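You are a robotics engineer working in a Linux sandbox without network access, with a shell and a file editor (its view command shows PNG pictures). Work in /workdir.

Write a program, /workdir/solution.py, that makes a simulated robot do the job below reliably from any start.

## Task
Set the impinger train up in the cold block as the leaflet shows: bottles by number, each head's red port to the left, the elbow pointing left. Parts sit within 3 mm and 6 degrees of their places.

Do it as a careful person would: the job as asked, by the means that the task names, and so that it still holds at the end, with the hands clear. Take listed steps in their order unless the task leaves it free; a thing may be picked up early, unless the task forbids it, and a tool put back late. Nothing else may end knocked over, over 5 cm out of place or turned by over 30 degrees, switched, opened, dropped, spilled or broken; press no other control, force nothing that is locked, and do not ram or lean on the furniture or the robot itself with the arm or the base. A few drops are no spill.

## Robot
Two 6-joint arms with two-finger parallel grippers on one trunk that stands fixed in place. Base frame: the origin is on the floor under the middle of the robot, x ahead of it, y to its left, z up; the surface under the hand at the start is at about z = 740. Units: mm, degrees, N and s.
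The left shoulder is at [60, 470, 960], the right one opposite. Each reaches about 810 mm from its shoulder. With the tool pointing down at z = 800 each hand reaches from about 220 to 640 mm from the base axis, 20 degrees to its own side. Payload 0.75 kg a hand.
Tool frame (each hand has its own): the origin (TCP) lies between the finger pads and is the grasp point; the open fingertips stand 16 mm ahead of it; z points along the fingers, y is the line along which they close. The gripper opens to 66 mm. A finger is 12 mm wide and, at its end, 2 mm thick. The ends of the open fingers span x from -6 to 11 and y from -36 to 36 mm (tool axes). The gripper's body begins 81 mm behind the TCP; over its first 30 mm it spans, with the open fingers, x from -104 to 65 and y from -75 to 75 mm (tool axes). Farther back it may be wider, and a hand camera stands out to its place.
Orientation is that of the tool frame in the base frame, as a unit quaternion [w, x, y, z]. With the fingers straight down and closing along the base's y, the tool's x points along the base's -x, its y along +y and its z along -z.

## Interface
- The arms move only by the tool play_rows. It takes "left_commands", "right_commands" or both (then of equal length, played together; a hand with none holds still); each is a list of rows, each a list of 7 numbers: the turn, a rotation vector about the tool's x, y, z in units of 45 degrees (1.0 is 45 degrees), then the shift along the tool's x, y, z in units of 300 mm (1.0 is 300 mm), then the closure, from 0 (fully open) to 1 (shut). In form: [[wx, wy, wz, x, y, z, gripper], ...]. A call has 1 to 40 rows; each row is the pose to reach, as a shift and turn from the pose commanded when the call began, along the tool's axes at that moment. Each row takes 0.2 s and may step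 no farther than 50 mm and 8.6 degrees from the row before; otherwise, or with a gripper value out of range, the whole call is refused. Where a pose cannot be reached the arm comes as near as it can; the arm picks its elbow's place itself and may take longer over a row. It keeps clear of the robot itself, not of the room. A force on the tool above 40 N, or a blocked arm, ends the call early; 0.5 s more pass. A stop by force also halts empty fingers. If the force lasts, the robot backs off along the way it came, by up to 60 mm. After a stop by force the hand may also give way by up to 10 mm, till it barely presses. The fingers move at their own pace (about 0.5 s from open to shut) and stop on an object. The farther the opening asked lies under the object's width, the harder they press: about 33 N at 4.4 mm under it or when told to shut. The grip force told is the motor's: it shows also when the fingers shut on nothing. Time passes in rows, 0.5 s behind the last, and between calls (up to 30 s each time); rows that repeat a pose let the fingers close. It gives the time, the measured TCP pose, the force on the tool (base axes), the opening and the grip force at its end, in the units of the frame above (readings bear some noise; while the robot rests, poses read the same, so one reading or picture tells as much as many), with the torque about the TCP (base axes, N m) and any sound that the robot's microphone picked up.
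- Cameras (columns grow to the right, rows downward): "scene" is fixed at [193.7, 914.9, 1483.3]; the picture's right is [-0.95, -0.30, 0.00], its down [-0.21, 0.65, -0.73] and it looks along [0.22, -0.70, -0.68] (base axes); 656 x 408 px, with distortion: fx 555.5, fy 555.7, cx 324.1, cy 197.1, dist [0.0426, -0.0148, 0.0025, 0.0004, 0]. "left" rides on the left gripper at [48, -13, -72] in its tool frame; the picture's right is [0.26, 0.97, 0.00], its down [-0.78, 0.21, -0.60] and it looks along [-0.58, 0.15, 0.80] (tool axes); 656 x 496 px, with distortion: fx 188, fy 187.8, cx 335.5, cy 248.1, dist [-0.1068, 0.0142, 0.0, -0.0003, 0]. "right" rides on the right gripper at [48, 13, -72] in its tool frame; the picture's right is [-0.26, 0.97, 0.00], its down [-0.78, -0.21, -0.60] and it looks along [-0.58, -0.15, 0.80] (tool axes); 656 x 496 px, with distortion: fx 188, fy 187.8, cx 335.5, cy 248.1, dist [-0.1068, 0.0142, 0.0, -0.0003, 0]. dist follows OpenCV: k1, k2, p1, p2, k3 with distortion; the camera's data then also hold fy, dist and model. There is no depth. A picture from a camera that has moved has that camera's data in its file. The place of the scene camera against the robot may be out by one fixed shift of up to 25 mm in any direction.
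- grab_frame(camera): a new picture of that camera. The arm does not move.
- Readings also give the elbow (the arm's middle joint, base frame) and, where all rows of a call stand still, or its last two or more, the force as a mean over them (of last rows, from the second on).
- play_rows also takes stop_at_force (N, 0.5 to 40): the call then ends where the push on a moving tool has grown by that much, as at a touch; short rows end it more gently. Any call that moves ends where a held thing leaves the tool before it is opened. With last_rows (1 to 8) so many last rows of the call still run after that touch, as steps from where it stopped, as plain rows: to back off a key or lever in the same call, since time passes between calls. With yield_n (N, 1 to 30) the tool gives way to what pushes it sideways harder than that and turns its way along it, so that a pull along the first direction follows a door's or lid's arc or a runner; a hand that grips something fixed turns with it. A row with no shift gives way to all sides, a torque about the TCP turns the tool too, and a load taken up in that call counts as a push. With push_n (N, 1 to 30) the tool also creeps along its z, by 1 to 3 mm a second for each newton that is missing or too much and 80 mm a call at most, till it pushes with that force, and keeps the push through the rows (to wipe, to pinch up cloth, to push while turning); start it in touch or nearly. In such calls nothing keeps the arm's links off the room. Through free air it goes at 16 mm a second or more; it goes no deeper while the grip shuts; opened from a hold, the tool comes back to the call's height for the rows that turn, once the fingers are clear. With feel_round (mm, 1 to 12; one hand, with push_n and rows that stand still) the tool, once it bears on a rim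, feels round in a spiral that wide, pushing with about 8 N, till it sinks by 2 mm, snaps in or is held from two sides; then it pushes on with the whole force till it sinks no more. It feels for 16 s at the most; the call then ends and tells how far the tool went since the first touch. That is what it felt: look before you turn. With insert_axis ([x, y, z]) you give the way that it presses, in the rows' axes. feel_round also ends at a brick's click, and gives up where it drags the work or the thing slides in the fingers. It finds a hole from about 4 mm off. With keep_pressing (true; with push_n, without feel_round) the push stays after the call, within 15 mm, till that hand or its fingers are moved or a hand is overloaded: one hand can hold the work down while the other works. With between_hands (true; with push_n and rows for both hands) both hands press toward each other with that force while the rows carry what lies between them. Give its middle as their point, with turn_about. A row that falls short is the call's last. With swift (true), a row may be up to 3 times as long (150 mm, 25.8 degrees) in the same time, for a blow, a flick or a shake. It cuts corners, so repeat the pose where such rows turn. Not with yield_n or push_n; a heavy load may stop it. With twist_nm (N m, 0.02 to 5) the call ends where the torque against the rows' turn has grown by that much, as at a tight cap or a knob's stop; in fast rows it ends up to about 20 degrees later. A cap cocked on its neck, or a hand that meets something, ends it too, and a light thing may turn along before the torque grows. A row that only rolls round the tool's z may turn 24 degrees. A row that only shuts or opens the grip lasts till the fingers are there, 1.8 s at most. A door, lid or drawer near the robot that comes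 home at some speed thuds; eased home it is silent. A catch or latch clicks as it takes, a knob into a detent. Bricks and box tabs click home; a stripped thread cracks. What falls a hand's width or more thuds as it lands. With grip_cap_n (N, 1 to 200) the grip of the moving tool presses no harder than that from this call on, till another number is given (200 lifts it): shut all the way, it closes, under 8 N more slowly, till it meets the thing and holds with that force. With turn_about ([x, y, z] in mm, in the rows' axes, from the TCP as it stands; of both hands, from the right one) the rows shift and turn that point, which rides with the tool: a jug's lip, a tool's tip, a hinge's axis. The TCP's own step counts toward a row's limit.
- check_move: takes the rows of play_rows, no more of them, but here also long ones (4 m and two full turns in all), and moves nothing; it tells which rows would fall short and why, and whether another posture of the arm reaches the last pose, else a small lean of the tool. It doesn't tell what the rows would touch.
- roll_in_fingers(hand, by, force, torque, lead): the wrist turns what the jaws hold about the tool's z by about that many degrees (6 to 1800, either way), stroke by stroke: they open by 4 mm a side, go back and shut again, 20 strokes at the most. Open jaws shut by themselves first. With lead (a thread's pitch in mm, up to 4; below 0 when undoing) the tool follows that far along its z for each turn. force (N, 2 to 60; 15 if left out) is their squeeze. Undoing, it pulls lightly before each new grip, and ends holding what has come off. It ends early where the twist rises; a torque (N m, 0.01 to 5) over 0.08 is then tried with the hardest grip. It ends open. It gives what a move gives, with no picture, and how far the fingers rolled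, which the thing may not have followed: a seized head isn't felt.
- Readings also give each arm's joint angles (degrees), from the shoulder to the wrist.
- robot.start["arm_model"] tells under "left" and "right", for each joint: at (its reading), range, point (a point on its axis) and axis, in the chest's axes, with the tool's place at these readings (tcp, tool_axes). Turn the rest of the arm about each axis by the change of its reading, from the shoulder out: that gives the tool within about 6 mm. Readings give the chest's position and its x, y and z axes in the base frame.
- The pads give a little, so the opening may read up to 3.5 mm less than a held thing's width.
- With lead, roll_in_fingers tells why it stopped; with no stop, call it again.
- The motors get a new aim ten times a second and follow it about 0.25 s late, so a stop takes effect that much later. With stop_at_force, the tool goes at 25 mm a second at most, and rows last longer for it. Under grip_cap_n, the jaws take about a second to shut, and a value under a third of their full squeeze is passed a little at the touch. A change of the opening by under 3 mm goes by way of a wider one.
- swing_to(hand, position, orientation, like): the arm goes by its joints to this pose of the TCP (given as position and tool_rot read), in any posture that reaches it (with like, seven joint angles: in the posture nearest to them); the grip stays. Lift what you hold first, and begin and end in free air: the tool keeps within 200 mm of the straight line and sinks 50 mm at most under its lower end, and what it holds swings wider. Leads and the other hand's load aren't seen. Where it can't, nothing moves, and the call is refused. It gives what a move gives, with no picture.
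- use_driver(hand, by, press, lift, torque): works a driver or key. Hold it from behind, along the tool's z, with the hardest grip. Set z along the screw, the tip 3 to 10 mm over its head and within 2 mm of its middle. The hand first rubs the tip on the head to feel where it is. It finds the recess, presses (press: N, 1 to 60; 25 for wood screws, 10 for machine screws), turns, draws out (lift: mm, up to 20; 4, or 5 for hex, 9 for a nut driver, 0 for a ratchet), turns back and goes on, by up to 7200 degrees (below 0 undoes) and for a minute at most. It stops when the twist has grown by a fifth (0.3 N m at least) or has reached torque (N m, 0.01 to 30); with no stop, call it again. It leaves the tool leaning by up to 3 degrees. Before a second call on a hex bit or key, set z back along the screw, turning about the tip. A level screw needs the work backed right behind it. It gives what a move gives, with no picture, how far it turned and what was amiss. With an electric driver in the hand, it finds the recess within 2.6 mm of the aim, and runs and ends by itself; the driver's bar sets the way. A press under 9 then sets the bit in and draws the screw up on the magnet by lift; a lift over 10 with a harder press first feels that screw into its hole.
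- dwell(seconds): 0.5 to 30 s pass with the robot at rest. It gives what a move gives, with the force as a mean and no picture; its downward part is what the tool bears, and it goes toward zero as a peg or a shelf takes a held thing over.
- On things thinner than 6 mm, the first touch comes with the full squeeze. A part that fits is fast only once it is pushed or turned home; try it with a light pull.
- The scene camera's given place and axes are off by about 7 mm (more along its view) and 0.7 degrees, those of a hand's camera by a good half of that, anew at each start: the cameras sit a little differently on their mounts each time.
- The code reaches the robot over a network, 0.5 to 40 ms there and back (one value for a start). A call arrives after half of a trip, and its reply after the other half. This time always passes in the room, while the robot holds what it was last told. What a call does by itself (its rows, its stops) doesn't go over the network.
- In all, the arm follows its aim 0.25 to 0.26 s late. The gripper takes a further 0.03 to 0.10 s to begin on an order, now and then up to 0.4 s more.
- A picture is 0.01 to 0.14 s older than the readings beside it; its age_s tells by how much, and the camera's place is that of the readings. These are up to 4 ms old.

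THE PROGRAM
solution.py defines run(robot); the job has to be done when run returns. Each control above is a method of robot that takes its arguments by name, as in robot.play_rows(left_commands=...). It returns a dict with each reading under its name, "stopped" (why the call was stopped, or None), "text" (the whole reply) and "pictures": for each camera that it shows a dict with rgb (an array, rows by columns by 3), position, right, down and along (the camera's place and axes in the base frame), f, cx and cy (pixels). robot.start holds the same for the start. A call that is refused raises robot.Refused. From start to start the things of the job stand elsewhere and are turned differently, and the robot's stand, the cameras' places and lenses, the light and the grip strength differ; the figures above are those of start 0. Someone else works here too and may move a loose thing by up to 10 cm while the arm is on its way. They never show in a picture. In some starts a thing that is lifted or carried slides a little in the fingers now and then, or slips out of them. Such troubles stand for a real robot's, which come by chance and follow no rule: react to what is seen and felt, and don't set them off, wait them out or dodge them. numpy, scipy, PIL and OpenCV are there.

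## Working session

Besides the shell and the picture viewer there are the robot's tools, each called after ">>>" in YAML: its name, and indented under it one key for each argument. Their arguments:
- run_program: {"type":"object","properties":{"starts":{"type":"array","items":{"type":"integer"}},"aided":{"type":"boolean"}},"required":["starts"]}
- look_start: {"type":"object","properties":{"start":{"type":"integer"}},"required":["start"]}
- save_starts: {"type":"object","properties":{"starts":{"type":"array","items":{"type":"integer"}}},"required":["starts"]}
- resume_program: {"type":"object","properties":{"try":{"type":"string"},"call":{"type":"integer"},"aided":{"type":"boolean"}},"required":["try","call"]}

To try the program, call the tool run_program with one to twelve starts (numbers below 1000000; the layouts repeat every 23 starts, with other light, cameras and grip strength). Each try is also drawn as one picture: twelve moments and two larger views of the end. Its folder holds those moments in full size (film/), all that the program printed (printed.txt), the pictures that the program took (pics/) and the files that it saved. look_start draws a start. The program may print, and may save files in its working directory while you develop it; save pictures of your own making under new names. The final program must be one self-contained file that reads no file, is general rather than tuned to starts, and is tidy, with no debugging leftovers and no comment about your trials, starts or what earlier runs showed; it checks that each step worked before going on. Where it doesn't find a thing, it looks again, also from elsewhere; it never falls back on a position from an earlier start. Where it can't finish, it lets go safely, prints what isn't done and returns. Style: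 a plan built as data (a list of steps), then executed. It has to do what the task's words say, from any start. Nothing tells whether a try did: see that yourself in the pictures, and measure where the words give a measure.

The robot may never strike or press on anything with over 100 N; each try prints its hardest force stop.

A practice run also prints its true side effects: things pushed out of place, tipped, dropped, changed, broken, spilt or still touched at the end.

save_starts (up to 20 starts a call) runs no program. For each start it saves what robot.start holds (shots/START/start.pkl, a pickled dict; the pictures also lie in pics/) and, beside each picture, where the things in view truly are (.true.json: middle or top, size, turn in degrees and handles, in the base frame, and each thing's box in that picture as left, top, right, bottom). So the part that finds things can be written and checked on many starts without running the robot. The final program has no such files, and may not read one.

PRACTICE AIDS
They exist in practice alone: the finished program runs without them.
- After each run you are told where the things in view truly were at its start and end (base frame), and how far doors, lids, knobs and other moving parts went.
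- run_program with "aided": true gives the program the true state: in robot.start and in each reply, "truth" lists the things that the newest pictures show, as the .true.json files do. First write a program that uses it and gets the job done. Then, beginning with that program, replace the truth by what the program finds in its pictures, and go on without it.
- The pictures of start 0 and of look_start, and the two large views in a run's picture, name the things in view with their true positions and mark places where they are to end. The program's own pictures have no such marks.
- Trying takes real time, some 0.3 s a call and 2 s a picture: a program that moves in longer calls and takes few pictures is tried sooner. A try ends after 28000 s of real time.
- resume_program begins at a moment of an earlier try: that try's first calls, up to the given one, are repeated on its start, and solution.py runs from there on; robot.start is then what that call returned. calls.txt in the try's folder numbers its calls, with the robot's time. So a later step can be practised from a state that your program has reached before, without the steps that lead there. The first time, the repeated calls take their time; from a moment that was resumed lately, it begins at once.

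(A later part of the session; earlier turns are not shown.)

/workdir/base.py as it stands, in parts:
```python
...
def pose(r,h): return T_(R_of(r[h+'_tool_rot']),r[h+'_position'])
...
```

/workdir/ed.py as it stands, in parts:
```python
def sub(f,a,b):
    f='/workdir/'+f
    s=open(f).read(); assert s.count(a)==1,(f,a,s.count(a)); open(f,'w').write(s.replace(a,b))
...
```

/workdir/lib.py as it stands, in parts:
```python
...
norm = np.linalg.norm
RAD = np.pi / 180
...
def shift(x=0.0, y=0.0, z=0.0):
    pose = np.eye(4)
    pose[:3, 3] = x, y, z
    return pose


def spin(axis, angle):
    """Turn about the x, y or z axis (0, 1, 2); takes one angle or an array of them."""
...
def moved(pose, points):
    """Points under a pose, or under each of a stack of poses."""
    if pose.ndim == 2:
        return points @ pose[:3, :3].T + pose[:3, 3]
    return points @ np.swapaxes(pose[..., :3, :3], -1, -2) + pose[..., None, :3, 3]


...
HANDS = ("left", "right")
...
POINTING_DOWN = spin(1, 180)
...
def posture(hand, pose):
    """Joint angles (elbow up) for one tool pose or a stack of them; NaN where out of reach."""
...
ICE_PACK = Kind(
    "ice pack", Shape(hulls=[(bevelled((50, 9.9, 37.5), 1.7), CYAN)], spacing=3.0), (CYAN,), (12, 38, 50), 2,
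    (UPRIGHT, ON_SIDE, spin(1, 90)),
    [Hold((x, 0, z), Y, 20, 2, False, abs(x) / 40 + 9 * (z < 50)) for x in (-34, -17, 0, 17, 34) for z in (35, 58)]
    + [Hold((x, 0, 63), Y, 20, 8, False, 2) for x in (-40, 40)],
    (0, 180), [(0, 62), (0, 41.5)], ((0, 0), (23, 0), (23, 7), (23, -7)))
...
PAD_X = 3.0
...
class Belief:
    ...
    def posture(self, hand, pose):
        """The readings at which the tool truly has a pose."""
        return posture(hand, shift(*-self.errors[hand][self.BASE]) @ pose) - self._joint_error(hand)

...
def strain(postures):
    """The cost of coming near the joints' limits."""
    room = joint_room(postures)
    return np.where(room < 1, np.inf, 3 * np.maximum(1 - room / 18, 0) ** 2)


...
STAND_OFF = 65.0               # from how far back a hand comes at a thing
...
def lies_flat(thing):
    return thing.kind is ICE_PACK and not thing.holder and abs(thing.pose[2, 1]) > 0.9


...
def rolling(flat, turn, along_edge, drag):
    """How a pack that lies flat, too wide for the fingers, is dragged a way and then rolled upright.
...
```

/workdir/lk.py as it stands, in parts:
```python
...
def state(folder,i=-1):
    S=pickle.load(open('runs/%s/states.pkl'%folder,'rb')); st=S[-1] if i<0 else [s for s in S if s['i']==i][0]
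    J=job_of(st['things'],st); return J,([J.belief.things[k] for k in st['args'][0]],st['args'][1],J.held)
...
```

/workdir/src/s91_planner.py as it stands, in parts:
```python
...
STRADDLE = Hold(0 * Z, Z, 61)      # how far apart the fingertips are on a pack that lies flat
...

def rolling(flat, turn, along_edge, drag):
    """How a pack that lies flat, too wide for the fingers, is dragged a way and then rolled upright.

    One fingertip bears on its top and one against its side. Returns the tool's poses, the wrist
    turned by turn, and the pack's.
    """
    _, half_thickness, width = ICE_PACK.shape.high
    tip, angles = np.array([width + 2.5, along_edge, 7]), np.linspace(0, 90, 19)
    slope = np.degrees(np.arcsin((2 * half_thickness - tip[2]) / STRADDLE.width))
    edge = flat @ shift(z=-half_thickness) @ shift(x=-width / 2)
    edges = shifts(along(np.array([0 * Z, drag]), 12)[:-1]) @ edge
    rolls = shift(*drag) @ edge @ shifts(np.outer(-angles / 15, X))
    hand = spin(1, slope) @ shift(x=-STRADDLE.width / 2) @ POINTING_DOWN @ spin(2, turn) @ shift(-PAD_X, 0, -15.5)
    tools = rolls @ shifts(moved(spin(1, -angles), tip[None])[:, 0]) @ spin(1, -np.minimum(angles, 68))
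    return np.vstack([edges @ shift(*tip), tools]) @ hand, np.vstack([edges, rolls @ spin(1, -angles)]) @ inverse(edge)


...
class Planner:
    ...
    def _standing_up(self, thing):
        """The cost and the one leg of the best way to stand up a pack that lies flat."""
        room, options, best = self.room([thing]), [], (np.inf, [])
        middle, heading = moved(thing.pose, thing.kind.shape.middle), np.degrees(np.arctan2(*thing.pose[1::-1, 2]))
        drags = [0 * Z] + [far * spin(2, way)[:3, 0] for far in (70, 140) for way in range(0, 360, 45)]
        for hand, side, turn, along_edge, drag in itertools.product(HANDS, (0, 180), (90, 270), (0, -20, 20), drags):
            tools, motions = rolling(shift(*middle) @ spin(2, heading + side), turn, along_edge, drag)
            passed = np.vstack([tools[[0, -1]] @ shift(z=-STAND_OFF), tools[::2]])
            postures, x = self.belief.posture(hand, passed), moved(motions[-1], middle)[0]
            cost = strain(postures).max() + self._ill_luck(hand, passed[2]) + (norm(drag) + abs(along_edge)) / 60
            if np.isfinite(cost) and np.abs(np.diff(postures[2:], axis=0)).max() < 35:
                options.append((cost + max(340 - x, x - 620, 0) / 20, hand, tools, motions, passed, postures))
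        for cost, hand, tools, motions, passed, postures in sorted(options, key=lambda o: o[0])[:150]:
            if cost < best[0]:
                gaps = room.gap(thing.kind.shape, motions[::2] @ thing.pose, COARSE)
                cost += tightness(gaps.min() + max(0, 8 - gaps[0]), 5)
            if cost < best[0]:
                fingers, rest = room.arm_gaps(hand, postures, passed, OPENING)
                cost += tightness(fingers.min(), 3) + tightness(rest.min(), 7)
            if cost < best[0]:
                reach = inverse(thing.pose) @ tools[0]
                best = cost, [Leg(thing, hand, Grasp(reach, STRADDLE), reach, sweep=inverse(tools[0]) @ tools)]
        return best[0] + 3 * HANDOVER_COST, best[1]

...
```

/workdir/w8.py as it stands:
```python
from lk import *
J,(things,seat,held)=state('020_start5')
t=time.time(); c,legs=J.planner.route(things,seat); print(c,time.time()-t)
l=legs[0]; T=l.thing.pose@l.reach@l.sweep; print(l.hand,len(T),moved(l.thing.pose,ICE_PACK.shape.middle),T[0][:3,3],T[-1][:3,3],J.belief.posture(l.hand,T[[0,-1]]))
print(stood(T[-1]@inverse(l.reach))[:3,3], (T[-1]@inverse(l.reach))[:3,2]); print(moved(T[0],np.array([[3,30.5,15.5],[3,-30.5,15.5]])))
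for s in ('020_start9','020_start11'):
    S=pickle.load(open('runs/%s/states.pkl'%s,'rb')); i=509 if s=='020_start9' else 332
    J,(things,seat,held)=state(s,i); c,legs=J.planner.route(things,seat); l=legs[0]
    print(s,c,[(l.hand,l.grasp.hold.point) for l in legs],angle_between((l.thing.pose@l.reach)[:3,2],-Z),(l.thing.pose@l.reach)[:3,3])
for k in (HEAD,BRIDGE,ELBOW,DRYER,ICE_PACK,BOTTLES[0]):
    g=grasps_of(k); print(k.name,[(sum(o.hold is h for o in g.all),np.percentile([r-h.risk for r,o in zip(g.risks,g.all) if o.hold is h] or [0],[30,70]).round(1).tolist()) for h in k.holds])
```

```bash
cd /workdir && cat lk.py && cat src/dev_x1.py && cat src/dev_job.py src/dev_rec.py
```

```text
from dv import *
KINDS={k.name:k for k in PARTS+[BLOCK,RACK,BOARD]}
class Run:
    def __init__(s,folder):
        s.R=Replay('runs/'+folder); s.looks={l[0]:l for l in pickle.load(open('runs/'+folder+'/looks.pkl','rb'))}
    def view(s,i):
        _,hand,pose,grey,things,tool=s.looks[i]; v=View(s.R.reply(i)['pictures'][hand],pose); v.grey=grey; v.hand=hand
        j=max(k for k in range(i+1) if hand+'_width' in s.R.log[k][2]); v.opening=s.R.log[j][2][hand+'_width']
        v.robot_parts=[(finger_looks(v.opening),tool)]; v.tool=tool
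        return v,[(KINDS[n],p) for n,p in things]
    def near(s,i,name=None):
        v,th=s.view(i); c=[t for t in th if name is None or t[0].name.startswith(name)]
        t=min(c,key=lambda t:norm(moved(t[1],t[0].shape.middle)-v.tool[:3,3])); return v,t,[(k.shape,p) for k,p in th if p is not t[1]]
def marked(v,shape,pose,others):
    o=Outline(v,shape,pose,others); found,_,trust,hidden=o.measure(pose,1.5); met=(trust>.15)&(abs(found)<1); P=moved(pose,o.points)
    return [(P[met&~hidden],(0,255,0)),(P[~met&~hidden],(255,0,255)),(P[hidden],(0,255,255))]
def show(items,half=45,S=330,n=4,plain=True):
    ims=[]
    for folder,i,name,c in items:
        v,(k,p),others=Run(folder).near(i,name); c=moved(p,np.array(c if c is not None else k.shape.middle,float))
        if plain: ims.append(crop(v,c,half,S))
        ims.append(crop(v,c,half,S,marked(v,k.shape,p,others)))
    sheet(ims,n)
class NoRobot:
    Refused=Exception
    def __init__(s): s.start=pickle.load(open('/workdir/shots/0/start.pkl','rb'))
def job_of(things,st=None):
    J=Job(NoRobot(),build_plan()); B=J.belief
    for n,p,*h in things:
        t=Thing(KINDS[n],p); t.holder=h[0] if h else None; B.add(t,variances(1,1))
    J.block=J.eyes.of_kind(BLOCK)[0]
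    for h in HANDS: B.reading[h]=posture(h,own_side(h,*PARKED))
    if st:
        B.errors,B.reading,J.arms.width=st['errors'],st['reading'],st['width']
        for s,i in zip(J.plan,st['steps']): s.thing=None if i is None else B.things[i]
        if st['held']:
            h,p,pt=st['held']; t=[t for t in B.things if t.holder==h][0]; J.held=Leg(t,h,Grasp(p,[o for o in t.kind.holds if o.point==pt][0]))
    return J
def state(folder,i=-1):
    S=pickle.load(open('runs/%s/states.pkl'%folder,'rb')); st=S[-1] if i<0 else [s for s in S if s['i']==i][0]
    J=job_of(st['things'],st); return J,([J.belief.things[k] for k in st['args'][0]],st['args'][1],J.held)
COL={GREY:(150,150,150),BLACK:(0,0,0),WHITE:(255,255,255),PALE:(200,200,200),PLAIN:(120,120,120),RED:(0,0,255),ORANGE:(0,140,255),YELLOW:(0,220,255),GREEN:(0,200,0),CYAN:(255,220,80),BLUE:(255,60,0),PURPLE:(200,0,160)}
def top(bodies,c,half,S=400,side=False):
    im=np.full((S,S,3),60,np.uint8); P=np.vstack([moved(p,s.skin(3.0)[0]) for s,p in bodies]); C=np.concatenate([s.skin(3.0)[2] for s,p in bodies])
    for i in np.argsort(P[:,2]):
        u,v=S/2-(P[i,1]-c[1])*S/2/half,S/2-(P[i,0]-c[0])*S/2/half
        if 0<=u<S and 0<=v<S: cv2.circle(im,(int(u),int(v)),1,COL.get(C[i],(230,200,200)),-1)
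    return im
def scene(s):
    import c4
    B,A,E,V=c4.load(s); return job_of([(t.kind.name,t.pose) for t in B.things])


def truth_of(robot, name, near):
    T = robot.grab_frame(camera='right')['truth']
    c = [t for t in T if t['name'] == name]
    t = min(c, key=lambda t: norm(np.array(t['centre']) - near)) if c else {}
    return t.get('centre'), t.get('tilt'), t.get('yaw')


def tilting(pack, side, roll, along=0, most=68, high=7.0, opening=60.0):
    """tool poses that stand a flat pack up"""
    P = pack.pose; u = unit(P[:3, 2] * (1, 1, 0)) * side; middle = moved(P, pack.kind.shape.middle)
    F = shift(*(middle[:2] - 37.5 * u[:2]), TABLE) @ spin(2, np.degrees(np.arctan2(u[1], u[0]))) @ shift(y=along)
    slope = np.degrees(np.arcsin((19.8 - high) / opening)); angles = np.linspace(0, 90, 19)
    tips = moved(spin(1, -angles), np.array([[75, 0, high]]))[:, 0]
    hand = spin(1, slope - np.minimum(angles, most)) @ shift(x=-opening / 2) @ POINTING_DOWN @ spin(2, 90 + roll) @ shift(-PAD_X, 0, -15.5)
    return F @ shifts(tips - np.outer(angles / 90 * 6, X)) @ hand


def run(robot):
    robot = Recorder(robot)
    job = Job(robot, build_plan()); spy = Spy(robot, job)
    try:
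        A, B, hand = job.arms, job.belief, 'right'
        for h in HANDS: A.swing(h, posture(h, own_side(h, *PARKED)))
        job.survey(); job.search([ICE_PACK])
        pack = min(job.loose([ICE_PACK]), key=lambda t: job.middle(t)[2])
        for force, squeeze in ((8, 3), (12, 4), (5, 2)):
            job.confirm(pack, 2)
            print('flat at', job.middle(pack), truth_of(robot, 'ice pack', job.middle(pack)))
            opts = []
            for side, roll, along in itertools.product((-1, 1), (0, 180), (0,)):
                T = tilting(pack, side, roll, along); q = B.posture(hand, T)
                cost = strain(q).max()
                if np.isfinite(cost): cost += tightness(job.planner.room([pack]).arm_gaps(hand, q, T, 66)[1], 7).max()
                opts.append((cost, side, roll)); print(opts[-1], q[0].round(), q[-1].round())
            _, side, roll = min(opts)
            start = lambda back: tilting(pack, side, roll)[0] @ shift(z=-back)
            job.go(hand, B.posture(hand, start(65))); A.open_to(hand, 66)
            for back in (25, 3):
                job.eyes.look(hand, [pack]); t = start(back); A.line(hand, t); A.trim(hand, t, np.zeros(3), (1.0, 1.5), 2.0, 4)
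            T = tilting(pack, side, roll); qs = B.posture(hand, T)
            push = np.array([-force * jacobian(hand, q, t[:3, 3])[2] / STIFFNESS for q, t in zip(qs, T)])
            lead = FRICTION * np.tanh(np.gradient(qs, axis=0) / 0.3)
            cmd = qs - SAG + push + lead
            A.play(hand, [qs[0] - SAG + push[0] + FRICTION * np.tanh(push[0] / 0.2)], step=5, rest=2)
            print('pressed', A.miss(hand, T[0], np.zeros(3)), robot.last[hand + '_contact_force'])
            A.open_to(hand, 60 - squeeze)
            print('closed', A.width[hand], robot.last[hand + '_finger_force'], truth_of(robot, 'ice pack', job.middle(pack)))
            for a in range(1, 19, 3):
                A.play(hand, cmd[a:a + 3], step=8)
                print(5 * (a + 2), A.miss(hand, T[a + 2], np.zeros(3)), A.width[hand], robot.last[hand + '_finger_force'], robot.last[hand + '_contact_force'], truth_of(robot, 'ice pack', job.middle(pack)))
            A.open_to(hand, 66); A.line(hand, shift(z=12) @ T[-1]); A.line(hand, shift(z=12) @ T[-1] @ shift(z=-65))
            t = truth_of(robot, 'ice pack', job.middle(pack)); print('after', t)
            if t[1] < 20: break
            job.lose(pack); job.search([ICE_PACK]); pack = min(job.loose([ICE_PACK]), key=lambda t: job.middle(t)[2])
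    except (Trouble, TimeoutError) as e: print('END', e)
    finally: robot.save(); spy.save()


class Spy:
    """wraps methods to keep a diary"""
    def __init__(self, robot, job):
        self.robot, self.job, self.looks, self.f = robot, job, [], open('diary.txt', 'w', buffering=1)
        self.states = []
        B, A, E, P = job.belief, job.arms, job.eyes, job.planner
        for obj, names in ((job, 'do survey search pick_up hand_over set_in sink_in stand_up straighten lose recover put_down inspect confirm accept hemmed_in take'), (A, 'trim press shut line swing sink feel relax'), (P, 'route path'), (E, 'look track shoot find_all')):
            for n in names.split():
                if hasattr(obj, n): setattr(obj, n, self.wrap(n, getattr(obj, n)))
    def say(self, *a): print('%6.1f #%d' % (self.robot.last['t'], len(self.robot.log) - 1), *a, file=self.f)
    def wrap(self, name, fn):
        pre, post = getattr(self, 'pre_' + name, None), getattr(self, 'post_' + name, None)
        def call(*a, **k):
            if pre: pre(*a, **k)
            try: r = fn(*a, **k)
            except Trouble as e:
                if name in ('route', 'path', 'line', 'press', 'trim', 'shut', 'do', 'put_down', 'recover'): self.say('TROUBLE in', name, e)
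                raise
            if post: post(r, *a, **k)
            return r
        return call
    def pre_do(self, step): self.home = None; self.say('=====', step.title, 'cpu %.0f' % time.process_time())
    def pre_search(self, kinds, *a): self.say('search', [k.name for k in kinds if self.job.eyes.lacking(k)])
    def post_find_all(self, r, *a): self.say('lacking', [k.name for k in PARTS + [RACK, BOARD] if self.job.eyes.lacking(k)])
    def pre_lose(self, t): self.say('LOSE', t.kind.name)
    def pre_swing(self, h, q): self.say('swing', h)
    def pre_confirm(self, t, *a): self.say('confirm', t.kind.name)
    def pre_put_down(self):
        if self.job.held: self.say('put_down')
    def pre_stand_up(self, leg): self.say('STAND_UP', leg.hand, leg.thing.pose[:3, 3].round(), len(leg.sweep))
    def post_hemmed_in(self, r, t):
        if r: self.say('hemmed in', t.kind.name, t.pose[:3, 3].round())
    def pre_route(self, things, seat, held=None):
        if self.job.planner.gone: return
        J, B = self.job, self.job.belief; ix = lambda t: B.things.index(t) if t in B.things else None
        self.states.append(dict(i=len(self.robot.log) - 1, things=[(t.kind.name, t.pose, t.holder) for t in B.things], errors=copy.deepcopy(B.errors), reading=dict(B.reading), width=dict(J.arms.width), steps=[ix(s.thing) for s in J.plan], args=([ix(t) for t in things], seat), held=held and (held.hand, held.grasp.pose, held.grasp.hold.point)))
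    def post_route(self, r, *a):
        cost, legs = r
        if self.job.planner.gone: return
        if not legs: return self.say('route NONE')
        d = lambda l: '%s h%d o%.0f' % (l.hand, ([tuple(h.point) == tuple(l.grasp.hold.point) for h in l.thing.kind.holds] + [True]).index(True), l.grasp.opening)
        P = self.job.belief.place(legs[0].thing); l = legs[0]
        self.say('route %.1f' % cost, ' > '.join(map(d, legs)), *(() if l.thing.holder else (P[:3, 3].round(), 'tilt %.0f pitch %.0f skew %.0f' % (angle_between(P[:3, 2], Z), angle_between((P @ l.reach)[:3, 2], -Z), angle_between(l.reach[:3, 1], l.grasp.pose[:3, 1])), l.way_out[-1].round())))
    def pre_trim(self, hand, pose, focus, *a): self.n0, self.m0 = len(self.robot.log), self.job.arms.miss(hand, pose, focus)
    def post_trim(self, r, hand, pose, focus, *a):
        m = self.job.arms.miss(hand, pose, focus); self.say('  trim', len(self.robot.log) - self.n0, self.m0[:3].round(1), '->', m[:3].round(1), '%.1f deg' % norm(m[3:]), 'across %.1f' % r)
    def post_shut(self, r, hand, w): self.say('  shut', w, self.job.arms.width[hand])
    def pre_straighten(self, t, turn): self.say('STRAIGHTEN', t.kind.name, '%.1f' % turn)
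    def pre_inspect(self): self.say('===== inspect')
    def post_inspect(self, r):
        self.home = None; J = self.job; self.say('INSPECTED', ' '.join('%.1f/%.1f' % (norm(g[:3, 3]), np.degrees(np.arctan2(g[1, 0], g[0, 0]))) for g in [inverse(seat_of(s, J.block)) @ s.thing.pose for s in J.plan if s.thing]))
    def pre_sink_in(self, hand, thing, home, *a): self.home = hand, home, thing.pose[:3, 3]; self.say('  push_home pitch %.0f q' % angle_between(home[:3, 2], -Z), self.job.belief.reading[hand].round())
    def contact(self, what):
        if getattr(self, 'home', None): self.say('   ', what, self.job.arms.miss(*self.home).round(1), 'F', self.robot.last[self.home[0] + '_contact_force'], [l for l in self.robot.last['text'].split('\n') if 'sound' in l or 'click' in l] or '')
    def post_line(self, *a, **k): self.contact('line')
    def post_press(self, r, hand, force, *a): self.contact('press %g' % force)
    def post_sink(self, *a): self.contact('sink')
    def post_swing(self, *a): self.contact('swing')
    def post_feel(self, *a):
        self.contact('feel'); self.say('      ', [l for l in self.robot.last['text'].split('\n') if not l.startswith(('left', 'right', 'chest', 't:'))])
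    def post_shoot(self, view, hand):
        self.view, self.fits = view, []
    def pre_track(self, view, thing, *a): self.before = inverse(view.pose) @ self.job.belief.place(thing)
    def post_track(self, r, view, thing, *a):
        f = self.job.eyes.last_fit
        if f is not None and view is self.view:
            a, b = self.before, inverse(view.pose) @ self.job.belief.place(thing); m = thing.kind.shape.middle
            self.fits.append((thing, r, f.support, f.expected, norm(moved(a, m) - moved(b, m)), difference(thing.kind, a, b)[1]))
    def post_look(self, r, hand, watched=()):
        B = self.job.belief
        self.say('  look', ' '.join('%s%s:%s%.2f/%d(%.1f,%.1f)' % ('*' * bool(t.holder), t.kind.name[:3] + t.kind.name[-1], {True: '', False: 'NO', None: '?'}[v], s, n, d, a) for t, v, s, n, d, a in self.fits if t.holder or t in watched or t.kind is BLOCK or v is False))
        self.looks.append((len(self.robot.log) - 1, hand, self.view.pose, self.view.grey, [(t.kind.name, B.place(t)) for t in B.things], B.tool(hand)))
    def post_set_in(self, r, step):
        self.home = None
        if step.thing:
            g = twist_of(inverse(seat_of(step, self.job.block)) @ step.thing.pose)
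            self.say('  SEAT', g[:3].round(1), '%.1f deg' % difference(step.kind, step.thing.pose, seat_of(step, self.job.block))[1])
    def save(self): pickle.dump(self.looks, open('looks.pkl', 'wb')); pickle.dump(self.states, open('states.pkl', 'wb'))


def run(robot):
    robot = Recorder(robot)
    job = Job(robot, build_plan()); spy = Spy(robot, job)
    job.ATTEMPTS = 6
    try:
        try: job.run()
        except Trouble as e: print('END', e)
        job.leave(); print([s.title for s in job.undone()] or 'DONE')
    except TimeoutError as e: print('END', e)
    finally: robot.save(); spy.save(); print('t', robot.last['t'], 'cpu %.0f' % time.process_time())


# ======================= development only
import pickle, time, os
np.set_printoptions(suppress=True, precision=2, linewidth=170)


class Recorder:
    def __init__(self, robot):
        self._r, self.start, self.Refused, self.log, self.last, self.truth = robot, robot.start, robot.Refused, [], dict(robot.start), {}
        if len(robot.start.get('pictures') or ()) < 3:
            self.start = dict(robot.dwell(seconds=1)); self.start['pictures'] = {h: robot.grab_frame(camera=h)['pictures'][h] for h in HANDS}
            self.last = dict(self.start)
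        self.keep('start', {}, self.start)

    def keep(self, name, k, r):
        s = {a: b for a, b in r.items() if a != 'pictures'}
        s['pictures'] = {c: {a: b for a, b in p.items() if a != 'rgb'} for c, p in (r.get('pictures') or {}).items()}
        self.last.update(s); self.log.append((name, k, s))

    def __getattr__(self, name):
        def call(**k):
            if self.last['t'] > 2600: raise TimeoutError('dev time limit')
            try: r = getattr(self._r, name)(**k)
            except self.Refused as e:
                self.log.append((name, k, {'refused': str(e)})); raise
            self.keep(name, k, r); return r
        return call

    def save(self): pickle.dump(self.log, open('log.pkl', 'wb'))
```

```bash
cd /workdir && export OMP_NUM_THREADS=1 && cat src/s6_arms.py && cat > w9.py <<'E'
from lk import *
J,(things,seat,held)=state('020_start5')
for t in things: print(t.kind.name,t.pose.round(2),lies_flat(t),t.holder)
thing=things[0]; self=J.planner
middle, heading = moved(thing.pose, thing.kind.shape.middle), np.degrees(np.arctan2(*thing.pose[1::-1, 2]))
print(middle,heading,ICE_PACK.shape.high)
for hand, side, turn in itertools.product(HANDS, (0, 180), (90, 270)):
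    tools, motions = rolling(shift(*middle) @ spin(2, heading + side), turn, 0, 0*Z)
    passed = np.vstack([tools[[0, -1]] @ shift(z=-STAND_OFF), tools[::2]])
    postures = self.belief.posture(hand, passed)
    print(hand,side,turn,strain(postures).round(1), np.abs(np.diff(postures[2:], axis=0)).max())
    print('   ',tools[0][:3,3],tools[0][:3,2],tools[-1][:3,3],tools[-1][:3,2])
E
python w9.py
```

```text
# ---------------------------------------------------------------- driving the arms

# A joint comes to rest SAG beyond its command, give or take FRICTION against the way it came.
SAG = np.array([0, 1.25, 0.65, 0, 0, 0])
FRICTION = np.array([0.25, 0.85, 0.5, 0.1, 0.12, 0.25])
STIFFNESS = np.array([14, 45, 45, 12, 17, 5.0])        # N mm per square degree
NUDGE = np.array([2, 2, 2, 6, 6, 6.0])                  # how readily each joint takes part in a small correction
WRIST = np.arange(6) > 2


class Arms:
    """Commands in joint space, turned into rows; every reply goes into the belief."""

    def __init__(self, robot, belief):
        self.robot, self.belief = robot, belief
        self.command = dict.fromkeys(HANDS)
        self.closure = dict.fromkeys(HANDS, 0.0)
        self.width = {}
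        self._note(robot.start)
        self.picture_shift = {
            hand: robot.start["pictures"][hand]["position"] - (self._read(robot.start, hand) @ CAMERA_MOUNT[hand])[:3, 3]
            for hand in HANDS}

    @staticmethod
    def _read(reply, hand):
        pose = shift(*reply[f"{hand}_position"])
        pose[:3, :3] = Rotation.from_quat(np.roll(reply[f"{hand}_tool_rot"], -1)).as_matrix()
        return pose

    def _note(self, reply):
        for hand in HANDS:
            self._note_pose(hand, self._read(reply, hand))
            self.width[hand] = reply[f"{hand}_width"]

    def _note_pose(self, hand, pose):
        q = posture(hand, pose)
        if not np.isnan(q).any():
            self.belief.arm_moved(hand, q)

    def bodies(self, hand):
        """The fingers, the palm and the forearm as (shape, pose)."""
        tool, elbow = self.belief.tool(hand), self.belief.forearm(hand)
        return [(finger_bulk(max(0, round(self.width[hand]))), tool), (PALM[hand], tool), (FOREARM, elbow)]

    def picture(self, hand):
        picture = self.robot.grab_frame(camera=hand)["pictures"][hand]
        pose = shift(*(picture["position"] - self.picture_shift[hand]))
        pose[:3, :3] = Rotation.from_matrix(np.c_[picture["right"], picture["down"], picture["along"]]).as_matrix()
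        self._note_pose(hand, pose @ inverse(CAMERA_MOUNT[hand]))
        return picture

    def swing(self, hand, q):
        """Goes to a command by the joints, so that the command is exactly known from then on."""
        pose = tool_pose(hand, q)
        orientation = np.roll(Rotation.from_matrix(pose[:3, :3]).as_quat(), 1)
        try:
            self._note(self.robot.swing_to(hand=hand, position=pose[:3, 3].tolist(), orientation=orientation.tolist(),
                                           like=np.insert(q, 2, 0).tolist()))
        except self.robot.Refused as refusal:
            raise Trouble(f"the {hand} arm can't swing: {refusal}")
        self.command[hand] = q

    def _commanded(self, hand):
        """The arm's command; if a stop has left it unknown, the arm gets a new one where it stands."""
        if self.command[hand] is None:
            q = self.belief.reading[hand] - SAG
            with contextlib.suppress(Trouble):
                self.swing(hand, q)
            return q
        return self.command[hand]

    def _send(self, hand, rows, **options):
        self.command[hand] = None
        try:
            reply = self.robot.play_rows(**{f"{hand}_commands": rows}, **options)
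        except self.robot.Refused as refusal:
            raise Trouble(f"the {hand} arm's move was refused: {refusal}")
        self._note(reply)
        self.closure[hand] = rows[-1][6]
        if reply["stopped"]:
            self.command[OTHER[hand]] = None
        return reply

    def play(self, hand, commands, step=40.0, rest=0, closures=()):
        """Goes through joint commands, at most step mm a row, and stays for rest rows."""
        path, known = [self._commanded(hand)], self.command[hand] is not None
        for q in commands:
            poses = tool_pose(hand, np.linspace(path[-1], q, 9))
            gaps = np.array([twist_of(t) for t in inverse(poses[:-1]) @ poses[1:]])
            count = int(8.2 * max(norm(gaps[:, :3], axis=1).max() / step, norm(gaps[:, 3:], axis=1).max() / 8)) + 1
            path += list(np.linspace(path[-1], q, count + 1)[1:])
        closures = [self.closure[hand]] * (len(path) - 1) + list(closures)
        closures += closures[-1:] * rest
        path += path[-1:] * (len(closures) + 1 - len(path))
        for first in range(0, len(closures), 40):
            poses = tool_pose(hand, np.array(path[first:first + 41]))
            twists = [twist_of(t) for t in inverse(poses[0]) @ poses[1:]]
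            rows = [[*(t[3:] / 45).tolist(), *(t[:3] / 300).tolist(), float(c)] for t, c in zip(twists, closures[first:])]
            reply = self._send(hand, rows)
            if reply["stopped"] or "out of reach" in reply["text"]:
                raise Trouble(f"the {hand} arm stopped: {reply['stopped'] or 'out of reach'}")
            self.command[hand] = path[first + len(rows)] if known else None

    def travel(self, hand, postures, step=40.0, rest=2):
        """Goes through postures in free air, easing off at each."""
        commands, last = [], self.belief.reading[hand]
        for q in postures:
            commands += [q - SAG + FRICTION * np.tanh((q - last) / 2)] * 2
            last = q
        self.play(hand, commands, step, rest)

    def line(self, hand, pose, step=10.0):
        """Takes the tool straight to a pose."""
        self._commanded(hand)
        start = self.belief.tool(hand)
        twist = twist_of(inverse(start) @ pose)
        count = int(norm(twist[:3]) / step) + 1
        qs = self.belief.posture(hand, np.array([start @ pose_of(twist * k / count) for k in range(1, count + 1)]))
        if joint_room(qs).min() < -2:
            raise Trouble(f"the {hand} arm can't go straight there")
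        lead = FRICTION * np.tanh(np.diff(np.vstack([self.belief.reading[hand], qs]), axis=0) * count / 0.3)
        self.play(hand, qs - SAG + lead, rest=1)

    def _slope(self, hand, focus):
        return self.belief.jacobian(hand, moved(self.belief.tool(hand), focus))

    def miss(self, hand, pose, focus):
        """Shift of the focus (a point in the tool's frame) and turn that are still lacking."""
        tool = self.belief.tool(hand)
        return np.r_[moved(pose, focus) - moved(tool, focus), twist_of(pose @ inverse(tool))[3:]]

    def trim(self, hand, pose, focus, mm, degrees, tries, sway=0.5):
        """Nudges the joints till the focus is within mm (across, in height) of where the pose has it.

        The height counts along the way that the shoulder sinks. The wrist does it alone where it can,
        and a fading sway frees it from its friction. Later tries ask for less. Returns how far it is off across.
        """
        weights = np.diag(1 / np.repeat([*mm, degrees], (2, 1, 3)))
        weights[:2, 2] = self.sinking(hand, focus)[0][:2] / mm[0]
        for left in range(tries, -1, -1):
            miss = weights @ self.miss(hand, pose, focus)
            if not left or max(norm(miss[:2]), abs(miss[2]), norm(miss[3:])) < 1 + 0.13 * max(0, tries - left - 2):
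                return norm(miss[:2]) * mm[0]
            slope = weights @ self._slope(hand, focus)
            for joints in (WRIST, WRIST | (np.arange(6) == 1), np.ones(6)):
                change = np.linalg.solve((slope * joints).T @ (slope * joints) + np.diag(NUDGE ** -2), miss @ slope * joints)
                if np.abs(miss - slope @ change).max() < 0.8:
                    break
            aim = self.belief.reading[hand] - SAG + change + FRICTION * np.tanh(change / 0.15) * ~WRIST
            fading = np.outer((1, -0.8, 0.6, -0.45, 0.3, 0), sway * np.sign(change) * WRIST * (np.abs(change) > 0.1))
            self.play(hand, aim + fading, rest=1)

    def sinking(self, hand, focus):
        """How a point in the tool's frame goes, per mm of height lost, when the shoulder alone lowers it."""
        way = self._slope(hand, focus)[:3, 1]
        return way / -way[2], 1 / -way[2]

    def sink(self, hand, focus, depth):
        """Lowers the tool by the shoulder alone, so that the other joints stay as they were trimmed."""
        turn = np.outer(np.linspace(0, depth * self.sinking(hand, focus)[1], 4) + FRICTION[1], np.arange(6) == 1)
        self.play(hand, self.belief.reading[hand] - SAG + turn, rest=1)

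    def press(self, hand, force, focus):
        """Pushes down with about that force at a point in the tool's frame, then takes the strain out of the arm."""
        push = -force * self._slope(hand, focus)[2] / STIFFNESS
        self.play(hand, [self.belief.reading[hand] - SAG + push + FRICTION * np.tanh(push / 0.2)], step=8, rest=2)
        self.play(hand, [self.belief.reading[hand] - SAG])

    def bear_along(self, hand, poses, force):
        """Takes the tool through poses while it pushes down with about that force."""
        qs = self.belief.posture(hand, poses)
        push = np.array([-force * jacobian(hand, q, pose[:3, 3])[2] / STIFFNESS for q, pose in zip(qs, poses)])
        lead = FRICTION * np.tanh(np.vstack([push[:1], np.diff(qs, axis=0)]) / 0.25)
        self.play(hand, qs - SAG + push + lead, step=8, rest=2)

    def roll(self, hand, turn):
        """Turns what the fingers hold about the vertical, by the last joint alone."""
        change = turn / self._slope(hand, np.zeros(3))[5, 5]
        command = np.r_[self._commanded(hand)[:5], self.belief.reading[hand][5] + change + FRICTION[5] * np.sign(change)]
        self.play(hand, [command], rest=3)

    def feel(self, hand, force, radius):
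        """Lets the hand push down and feel round for a hole."""
        down = -tool_pose(hand, self.belief.reading[hand])[2, :3]
        self._send(hand, [[0.0] * 6 + [self.closure[hand]]] * 5, push_n=force, feel_round=radius, insert_axis=down.tolist())

    def open_to(self, hand, opening):
        closure = float(np.clip(1 - opening / OPENING, 0, 1))
        if abs(closure - self.closure[hand]) > 0.01:
            self.play(hand, [], closures=[closure] * 3)

    def shut(self, hand, width):
        """Closes gently on something that wide, then squeezes."""
        self.play(hand, [], closures=[*np.linspace(self.closure[hand], 1 - max(width - 3, 0) / OPENING, 5)[1:], 1, 1, 1])


def tool_at(x, y, z, heading, pitch, roll=0):
    """A tool pose: fingers down, pitched outward toward the heading, rolled about themselves."""
    return shift(x, y, z) @ spin(2, heading) @ spin(1, -pitch) @ POINTING_DOWN @ spin(2, roll)


def own_side(hand, x, y, z, heading, pitch, roll=0):
    """A tool pose given for the left hand, mirrored for the right one."""
    side = SIDE[hand]
    return tool_at(x, side * y, z, side * heading, pitch, side * roll)


PARKED, SHOWING = (290, 540, 1080, 0, 10), (400, 60, 1030, -60, 40)
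SURVEY = ((330, 60, 990, -45, 20, -30), (480, 90, 980, -35, 30, 25), (290, 270, 980, -20, 8), (520, 290, 975, -10, 15, -50),
          (540, 480, 975, 0, 10, 30), (310, 500, 980, -10, 8, 10))
ice pack [[ -0.81  -0.04  -0.58 665.41]
 [ -0.58   0.     0.81 463.33]
 [ -0.03   1.    -0.02 750.68]
 [  0.     0.     0.     1.  ]] True None
[643.65 493.86 749.79] 125.48720846602494 [50.   9.9 75. ]
left 0 90 [0.  inf 0.2 0.3 1.5 inf inf inf inf inf inf inf] nan
    [638.29 506.54 768.45] [ 0.12 -0.17 -0.98] [692.78 430.1  800.83] [-0.48  0.67 -0.56]
left 0 270 [0.  inf 0.1 0.2 1.1 inf inf inf inf inf inf inf] nan
    [633.41 503.05 768.45] [ 0.12 -0.17 -0.98] [687.9  426.62 800.83] [-0.48  0.67 -0.56]
left 180 90 [inf 0.  inf inf 0.6 0.  0.5 inf 1.  0.  0.  0. ] nan
    [649.   481.18 768.45] [-0.12  0.17 -0.98] [594.51 557.61 800.83] [ 0.48 -0.67 -0.56]
left 180 270 [inf 0.  inf inf 0.9 0.1 0.  0.  0.  0.  0.  0. ] nan
    [653.89 484.66 768.45] [-0.12  0.17 -0.98] [599.39 561.1  800.83] [ 0.48 -0.67 -0.56]
right 0 90 [inf inf inf inf inf inf inf inf inf inf inf inf] nan
    [638.29 506.54 768.45] [ 0.12 -0.17 -0.98] [692.78 430.1  800.83] [-0.48  0.67 -0.56]
right 0 270 [inf inf inf inf inf inf inf inf inf inf inf inf] nan
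    [633.41 503.05 768.45] [ 0.12 -0.17 -0.98] [687.9  426.62 800.83] [-0.48  0.67 -0.56]
right 180 90 [inf inf inf inf inf inf inf inf inf inf inf inf] nan
    [649.   481.18 768.45] [-0.12  0.17 -0.98] [594.51 557.61 800.83] [ 0.48 -0.67 -0.56]
right 180 270 [inf inf inf inf inf inf inf inf inf inf inf inf] nan
    [653.89 484.66 768.45] [-0.12  0.17 -0.98] [599.39 561.1  800.83] [ 0.48 -0.67 -0.56]
```

```bash
cd /workdir && export OMP_NUM_THREADS=1 && cat > e.py <<'E'
from ed import *
f='src/s91_planner.py'
sub(f,'''def rolling(flat, turn, along_edge, drag):''','''def rolling(flat, turn, lean, along_edge, drag):''')
sub(f,'''Returns the tool's poses, the wrist
    turned by turn, and the pack's.''','''Returns the tool's poses, the hand
    turned and leaning as told, and the pack's.''')
sub(f,'''    hand = spin(1, slope) @ shift(x=-STRADDLE.width / 2) @ POINTING_DOWN @ spin(2, turn) @ shift(-PAD_X, 0, -15.5)
''','''    hand = spin(1, slope) @ shift(-STRADDLE.width / 2, 0, 6 * abs(np.sin(lean * RAD))) @ spin(0, lean)
    hand = hand @ POINTING_DOWN @ spin(2, turn) @ shift(-PAD_X, 0, -15.5)
''')
sub(f,'''        for hand, side, turn, along_edge, drag in itertools.product(HANDS, (0, 180), (90, 270), (0, -20, 20), drags):
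            tools, motions = rolling(shift(*middle) @ spin(2, heading + side), turn, along_edge, drag)
''','''        ways = itertools.product((90, 270), (0, -15, 15, -30, 30), (0, -20, 20), drags)
        for hand, side, (turn, lean, along_edge, drag) in itertools.product(HANDS, (0, 180), ways):
            tools, motions = rolling(shift(*middle) @ spin(2, heading + side), turn, lean, along_edge, drag)
''')
sub(f,'''(norm(drag) + abs(along_edge)) / 60
''','''(norm(drag) + abs(along_edge) + abs(lean)) / 60
''')
E
cat ed.py; python e.py && python build.py && python w8.py
```

```text
def sub(f,a,b):
    f='/workdir/'+f
    s=open(f).read(); assert s.count(a)==1,(f,a,s.count(a)); open(f,'w').write(s.replace(a,b))
def between(f,a,b,new):
    """replace from the start of a up to (not including) b; b None = to the end"""
    f='/workdir/'+f
    s=open(f).read(); assert s.count(a)==1,(f,a,s.count(a)); i=s.index(a); j=len(s) if b is None else s.index(b,i+1)
    open(f,'w').write(s[:i]+new+s[j:])
11.572098736421044 0.7321546077728271
left 25 [643.65 493.86 749.79] [650.76 481.97 770.21] [595.18 629.92 801.84] [[  4.06  61.04  47.7  -18.3   72.09  48.54]
 [-33.9   47.68  86.6   78.62  56.99 -40.67]]
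[604.07 619.37 740.  ] [-0.2   0.29 -0.94]
[[632.43 509.59 761.21]
 [667.06 461.02 748.41]]
020_start9 8.217553883841047 [('right', (0, 0, 75))] 36.97988154022523 [ 691.37 -208.83  825.73]
020_start11 9.22704272752448 [('left', (-12.0, 0, 23)), ('right', (0, 0, 10))] 39.86280518793862 [ 290.64 -159.54  772.44]
head [(480, [0.0, 0.0]), (22, [0.8, 1.4]), (244, [0.0, 0.8]), (244, [0.0, 0.9]), (333, [0.0, 0.0]), (417, [0.0, 0.0]), (22, [0.0, 0.0]), (22, [0.0, 0.0])]
bridge [(224, [0.0, 0.4]), (28, [0.0, 0.0]), (29, [0.0, 0.0]), (28, [0.0, 0.0]), (29, [0.0, 0.0]), (400, [0.0, 0.0]), (398, [0.0, 0.0])]
elbow [(434, [0.0, 0.0]), (31, [0.0, 0.0]), (326, [1.1, 1.1])]
drying tube [(576, [0.0, 0.0]), (576, [0.0, 0.0]), (356, [0.0, 0.0]), (288, [0.8, 1.8])]
ice pack [(32, [0.0, 0.0]), (32, [0.0, 0.0]), (34, [0.0, 0.0]), (36, [0.0, 0.0]), (48, [0.0, 0.0]), (36, [0.0, 0.0]), (34, [0.0, 0.0]), (35, [0.0, 0.0]), (32, [0.0, 0.0]), (32, [0.0, 0.0]), (34, [0.0, 0.0]), (34, [0.0, 0.0])]
bottle 1 [(432, [0.0, 0.0]), (507, [0.0, 0.0]), (576, [0.0, 0.0])]
```

```bash
cd /workdir && cat src/s4_models.py src/s92_plan.py && grep -n "def twist_in" -A6 src/*.py
```

```text
# ---------------------------------------------------------------- the parts and the hands

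X, Y, Z = np.eye(3)
WELLS = [((i - 1.5) * 70, -22.0) for i in range(4)]
SLOTS = [(-70.0, 34.0), (70.0, 34.0)]
BLOCK_FLOOR, BLOCK_TOP = 10.0, 47.0
BOTTLE_HEIGHT, CAP_HEIGHT, PORT_X, STEM_LENGTH = 100.0, 14.0, 12.0, 82.0
RACK_TOP, BAND = 93.0, (59.8, 81.8)
HOVER = 6.0
UPRIGHT, ON_SIDE = np.eye(4), spin(0, 90)
LOW = (6, 13, 21, 30, 40, 50, 62)


@dataclass(eq=False)
class Hold:
    """A spot to pinch: a round one across its axis from any side, a flat one along its axis."""
    point: tuple
    axis: np.ndarray
    width: float
    depth: float = 6.0         # tool z at which the point comes to lie
    round: bool = True
    flaw: float = 0.0          # how much worse it is than the best spot for setting the part in
    risk: float = 0.0          # and for merely carrying it


@dataclass(eq=False)
class Kind:
    name: str
    shape: Shape
    keys: tuple                # the colours by which it is sought
    heights: tuple             # at which they are sought above the table
    count: int = 1
    rests: tuple = (UPRIGHT,)
    holds: tuple = ()
    turns: tuple = (0,)        # turns about z that leave it the same
    way_in: tuple = ()         # stations (x, z) above its seat; it engages HOVER below the last
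    releases: tuple = ((0, 0),)    # heights above its seat, and leans, from which it may be left to slide home
    sockets: tuple = (0,)      # the x of those by which it sits on ports


def bottle(name, colour):
    shape = Shape([upright(0, BOTTLE_HEIGHT, 21.17, GLASS), upright(*BAND, 21.2, colour)])
    holds = [Hold((0, 0, z), Z, 42, 3, flaw=flaw) for z, flaw in ((86, 0), (68, 0.3), (42, 9))]
    return Kind(name, shape, (colour,), (25, 40, 55, 65, 75), 1, (UPRIGHT, ON_SIDE), holds, range(0, 360, 15), [(0, 62), (0, 43)])


def bevelled(half, bevel):
    boxes = [box(*[(-h, h) for h in np.array(half) - bevel * (1 - axis)], GREY)[0] for axis in (X, Y, Z)]
    return np.vstack(boxes) + half[2] * Z


def socket(x, colour):
    return upright(0, 18.8, 7.7, colour, x)


BLOCK = Kind("cold block", Shape(
    [rod((*well, 5), (*well, BLOCK_TOP), 24.8, WHITE, "tube") for well in WELLS],
    [box((-150, 150), (-60, 60), (3.8, 9.3), BLUE), box((-150, 150), (-60, 13.5), (3.8, 44.7), BLUE),
     box((-145, 145), (-60.8, -59), (9, 42), PLAIN)]
    + [box((x - 55.5, x + 55.5), (y - 15.4, y + 15.4), (5, 45.4), BLUE) for x, y in SLOTS], 4.0), (BLUE,), (40,))
RACK = Kind("rack", Shape(hulls=[
    box((-148, 148), (-30, 30), (RACK_TOP - 1, RACK_TOP - 0.5), PALE),
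    box((-148, 148), (-30, 30), (RACK_TOP - 5, RACK_TOP - 1), GREY), box((-148, 148), (-30, 30), (0, 6), PLAIN)]
    + [box((143 * s, 148 * s), (-30, 30), (0, RACK_TOP - 1), GREY) for s in (-1, 1)], spacing=5.0),
    (), (RACK_TOP,))
PEGS = [(x, y) for x in (-70, 0, 70) for y in (-23, 23)] + [(140 * s, y * s) for s in (-1, 1) for y in (0, 20)]
BOARD = Kind("peg board", Shape(
    [upright(8, 21, 4, PLAIN, *peg) for peg in PEGS],
    [box((-165, 165), (-45, 45), (7.5, 8), PALE), box((-165, 165), (-45, 45), (0, 7.5), GREY)], 5.0), (), (8,))
BOTTLES = [bottle(f"bottle {i + 1}", colour) for i, colour in enumerate((RED, YELLOW, GREEN, PURPLE))]
ICE_PACK = Kind(
    "ice pack", Shape(hulls=[(bevelled((50, 9.9, 37.5), 1.7), CYAN)], spacing=3.0), (CYAN,), (12, 38, 50), 2,
    (UPRIGHT, ON_SIDE, spin(1, 90)),
    [Hold((x, 0, z), Y, 20, 2, False, abs(x) / 40 + 9 * (z < 50)) for x in (-34, -17, 0, 17, 34) for z in (35, 58)]
    + [Hold((x, 0, 63), Y, 20, 8, False, 2) for x in (-40, 40)],
    (0, 180), [(0, 62), (0, 41.5)], ((0, 0), (23, 0), (23, 7), (23, -7)))
HEAD = Kind(
    "head", Shape([upright(0, CAP_HEIGHT, 21.8, WHITE), upright(-10.2, 0, 17.3, WHITE),
                   upright(-STEM_LENGTH + 1, -10, 2.9, WHITE, -9.2)]
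                  + [upright(CAP_HEIGHT, CAP_HEIGHT + height, radius, colour, x) for height, radius in ((11, 4.05), (12, 3.1))
                     for x, colour in ((-PORT_X, RED), (PORT_X, BLUE))], spacing=1.5),
    (RED, BLUE), LOW + (RACK_TOP + 20, 130), 4, (UPRIGHT, *(spin(1, 82) @ spin(2, np.arange(0, 360, 30)))),
    [Hold((0, 0, 10), Z, 44, 10), Hold((0, 0, 22), X, 32.2, 10, False, 3.5)]
    + [Hold((x, 0, 23), Z, 8.2, 10.5, flaw=3.5, risk=0.5) for x in (-PORT_X, PORT_X)]
    + [Hold((-9.2, 0, z), Z, 6, 9, flaw=9, risk=1) for z in (-26, -45)]
    + [Hold((0, y, 2), Z, 24, 11, False, 99, 4) for y in (-12, 12)],
    way_in=[(5, 100), (5, 86), (2, 34), (0, 16)])
BRIDGE = Kind(
    "bridge", Shape([socket(x, YELLOW) for x in (-23, 23)] + pipe(
        [(23, 0, 18.8)] + arc(12.1, 30.7, 10.9, 0, 90) + arc(-12.1, 30.7, 10.9, 90, 180) + [(-23, 0, 18.8)],
        5.75, YELLOW), spacing=1.5), (YELLOW,), LOW, 3, (UPRIGHT, ON_SIDE),
    [Hold((0, 0, 41.6), X, 11.5)] + [Hold((x, 0, 41.6), Y, 11.5, 8, False, 0.5) for x in (-9, 9)]
    + [Hold((x, 0, 36), Y, 11.5, 8, False, 2) for x in (-21, 21)]
    + [Hold((x, 0, 11), Z, 15.3, 9, flaw=2.5) for x in (-23, 23)],
    (0, 180), [(0, 36), (0, 18)], sockets=(-23, 23))
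ELBOW = Kind(
    "elbow", Shape([socket(0, RED), rod((-5.5, 0, 31.8), (-11.7, 0, 31.8), 5.25, RED),
                    rod((-6.4, 0, 31.8), (-26.4, 0, 31.8), 3.35, RED)]
                   + pipe([(0, 0, 18.8)] + arc(-6.4, 25.4, 6.4, 0, 90), 5.25, RED), spacing=1.5),
    (RED,), LOW, 1, (UPRIGHT, ON_SIDE, spin(0, -90)),
    [Hold((0, 0, 12), Z, 15.3, 9), Hold((-2.5, 0, 30), Y, 10.5, 9, False, 0.2),
     Hold((-20, 0, 31.8), X, 6.7, 9, flaw=3)],
    way_in=[(0, 36), (0, 18)])
DRYER = Kind(
    "drying tube", Shape([upright(0, 22.1, 8, BLUE), upright(22.1, 61.8, 10.9, ORANGE),
                          upright(61.8, 66.5, 11.3, BLUE), upright(66.5, 79.2, 3.45, BLUE)], spacing=1.5),
    (ORANGE,), LOW, 1, (UPRIGHT, ON_SIDE),
    [Hold((0, 0, 33), Z, 22, 6), Hold((0, 0, 54), Z, 22, 6, flaw=0.2), Hold((0, 0, 11), Z, 16, 9, flaw=1),
     Hold((0, 0, 75), Z, 6.9, 10, flaw=3, risk=2.5)],
    range(0, 360, 15), [(0, 36), (0, 18)])
PARTS = BOTTLES + [ICE_PACK, DRYER, ELBOW, BRIDGE, HEAD]

OPENING = 66.0
PAD_X = 3.0


def wedge(sections, side, opening, colour):
    """A piece of one finger from cross-sections (z, xs, ys), with y counted from the pad."""
    return np.array([(x, side * (y + opening / 2), z) for z, xs, ys in sections for x in xs for y in ys]), colour


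@functools.lru_cache(maxsize=8)
def finger_looks(opening):
    """The fingers as their own camera sees them."""
    tip = (13.9, (-0.9, 9.0), (-0.4, 1.1)), (-16, (-10.5, 15.1), (2.1, 14.5))
    shank = (-12, (-10, 15), (1.3, 14)), (-40, (-19, 21), (3, 30)), (-66, (-24, 26), (3, 34))
    return Shape(hulls=[wedge(piece, side, opening, colour) for side in (-1, 1)
                        for piece, colour in ((tip, BLACK), (shank, PLAIN))], spacing=1.5)


@functools.lru_cache(maxsize=None)
def finger_bulk(opening):
    """The room that the fingers take up at a whole number of mm of opening."""
    finger = (15.5, (-2.5, 8.5), (0, 2)), (-48, (-23, 25), (0, 28)), (-78, (-24, 26), (0, 28))
    return Shape(hulls=[wedge(finger, side, opening, PLAIN) for side in (-1, 1)])


# The gripper's rail, camera, motor and wrist, a little larger than they are.
PALM = {hand: Shape(hulls=[box(*extent, PLAIN) for extent in (
    ((-26, 26), (-79, 79), (-104, -75)), ((20, 69), (-13 * side - 17, -13 * side + 17), (-98, -66)),
    ((-127, -20), (-34, 34), (-135, -80)), ((-49, 30), (-39, 39), (-235, -100)))]) for hand, side in SIDE.items()}
FOREARM = Shape([upright(-30, 300, 42, PLAIN)])


# ---------------------------------------------------------------- the plan

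@dataclass(eq=False)
class Step:
    """A part goes onto its anchors, each a point on the block or on the part of an earlier step."""
    title: str
    kind: Kind
    anchors: list
    thing: Thing = None        # the part that has been set there
    tries: int = 0
    done: bool = False


def build_plan():
    red_port, blue_port = (-PORT_X, 0, CAP_HEIGHT), (PORT_X, 0, CAP_HEIGHT)
    packs = [Step(f"ice pack into slot {i + 1}", ICE_PACK, [(None, (*slot, BLOCK_FLOOR))]) for i, slot in enumerate(SLOTS)]
    bottles = [Step(f"bottle {i + 1} into well {i + 1}", kind, [(None, (*well, BLOCK_FLOOR))])
               for i, (kind, well) in enumerate(zip(BOTTLES, WELLS))]
    heads = [Step(f"head onto bottle {i + 1}", HEAD, [(below, (0, 0, BOTTLE_HEIGHT))]) for i, below in enumerate(bottles)]
    bridges = [Step(f"bridge from head {i + 1} to head {i + 2}", BRIDGE, [(heads[i], blue_port), (heads[i + 1], red_port)])
               for i in range(3)]
    return packs + bottles + heads + bridges + [Step("elbow onto head 1", ELBOW, [(heads[0], red_port)]),
                                                Step("drying tube onto head 4", DRYER, [(heads[3], blue_port)])]


def twist_in(pose, frame):
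    """By how much a pose is turned about a frame's z."""
    gap = inverse(frame) @ pose
    return np.degrees(np.arctan2(gap[1, 0], gap[0, 0]))


def seat_of(step, block):
    """The pose that a step's part is to have: on its anchors, in line with them or with the block.

    A head that is a little twisted counts as straight, so that what goes onto it turns it back.
    """
    bases = [(below.thing if below else block).pose for below, _ in step.anchors]
    points = np.array([moved(base @ spin(2, np.clip(-twist_in(base, block.pose), -3, 3)), np.array(point))
                       for base, (_, point) in zip(bases, step.anchors)])
    line = points[-1] - points[0] if len(points) > 1 else block.pose[:3, 0]
    return shift(*points.mean(0)) @ spin(2, np.degrees(np.arctan2(line[1], line[0])))


def nominal_seat(step, block):
    """The same by the block alone, as if every part below it sat perfectly."""
    points = [moved(nominal_seat(below, block) if below else block.pose, np.array(point)) for below, point in step.anchors]
    return shift(*np.mean(points, 0) - block.pose[:3, 3]) @ block.pose
src/s92_plan.py:28:def twist_in(pose, frame):
src/s92_plan.py-29-    """By how much a pose is turned about a frame's z."""
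src/s92_plan.py-30-    gap = inverse(frame) @ pose
src/s92_plan.py-31-    return np.degrees(np.arctan2(gap[1, 0], gap[0, 0]))
src/s92_plan.py-32-
src/s92_plan.py-33-
src/s92_plan.py-34-def seat_of(step, block):
```

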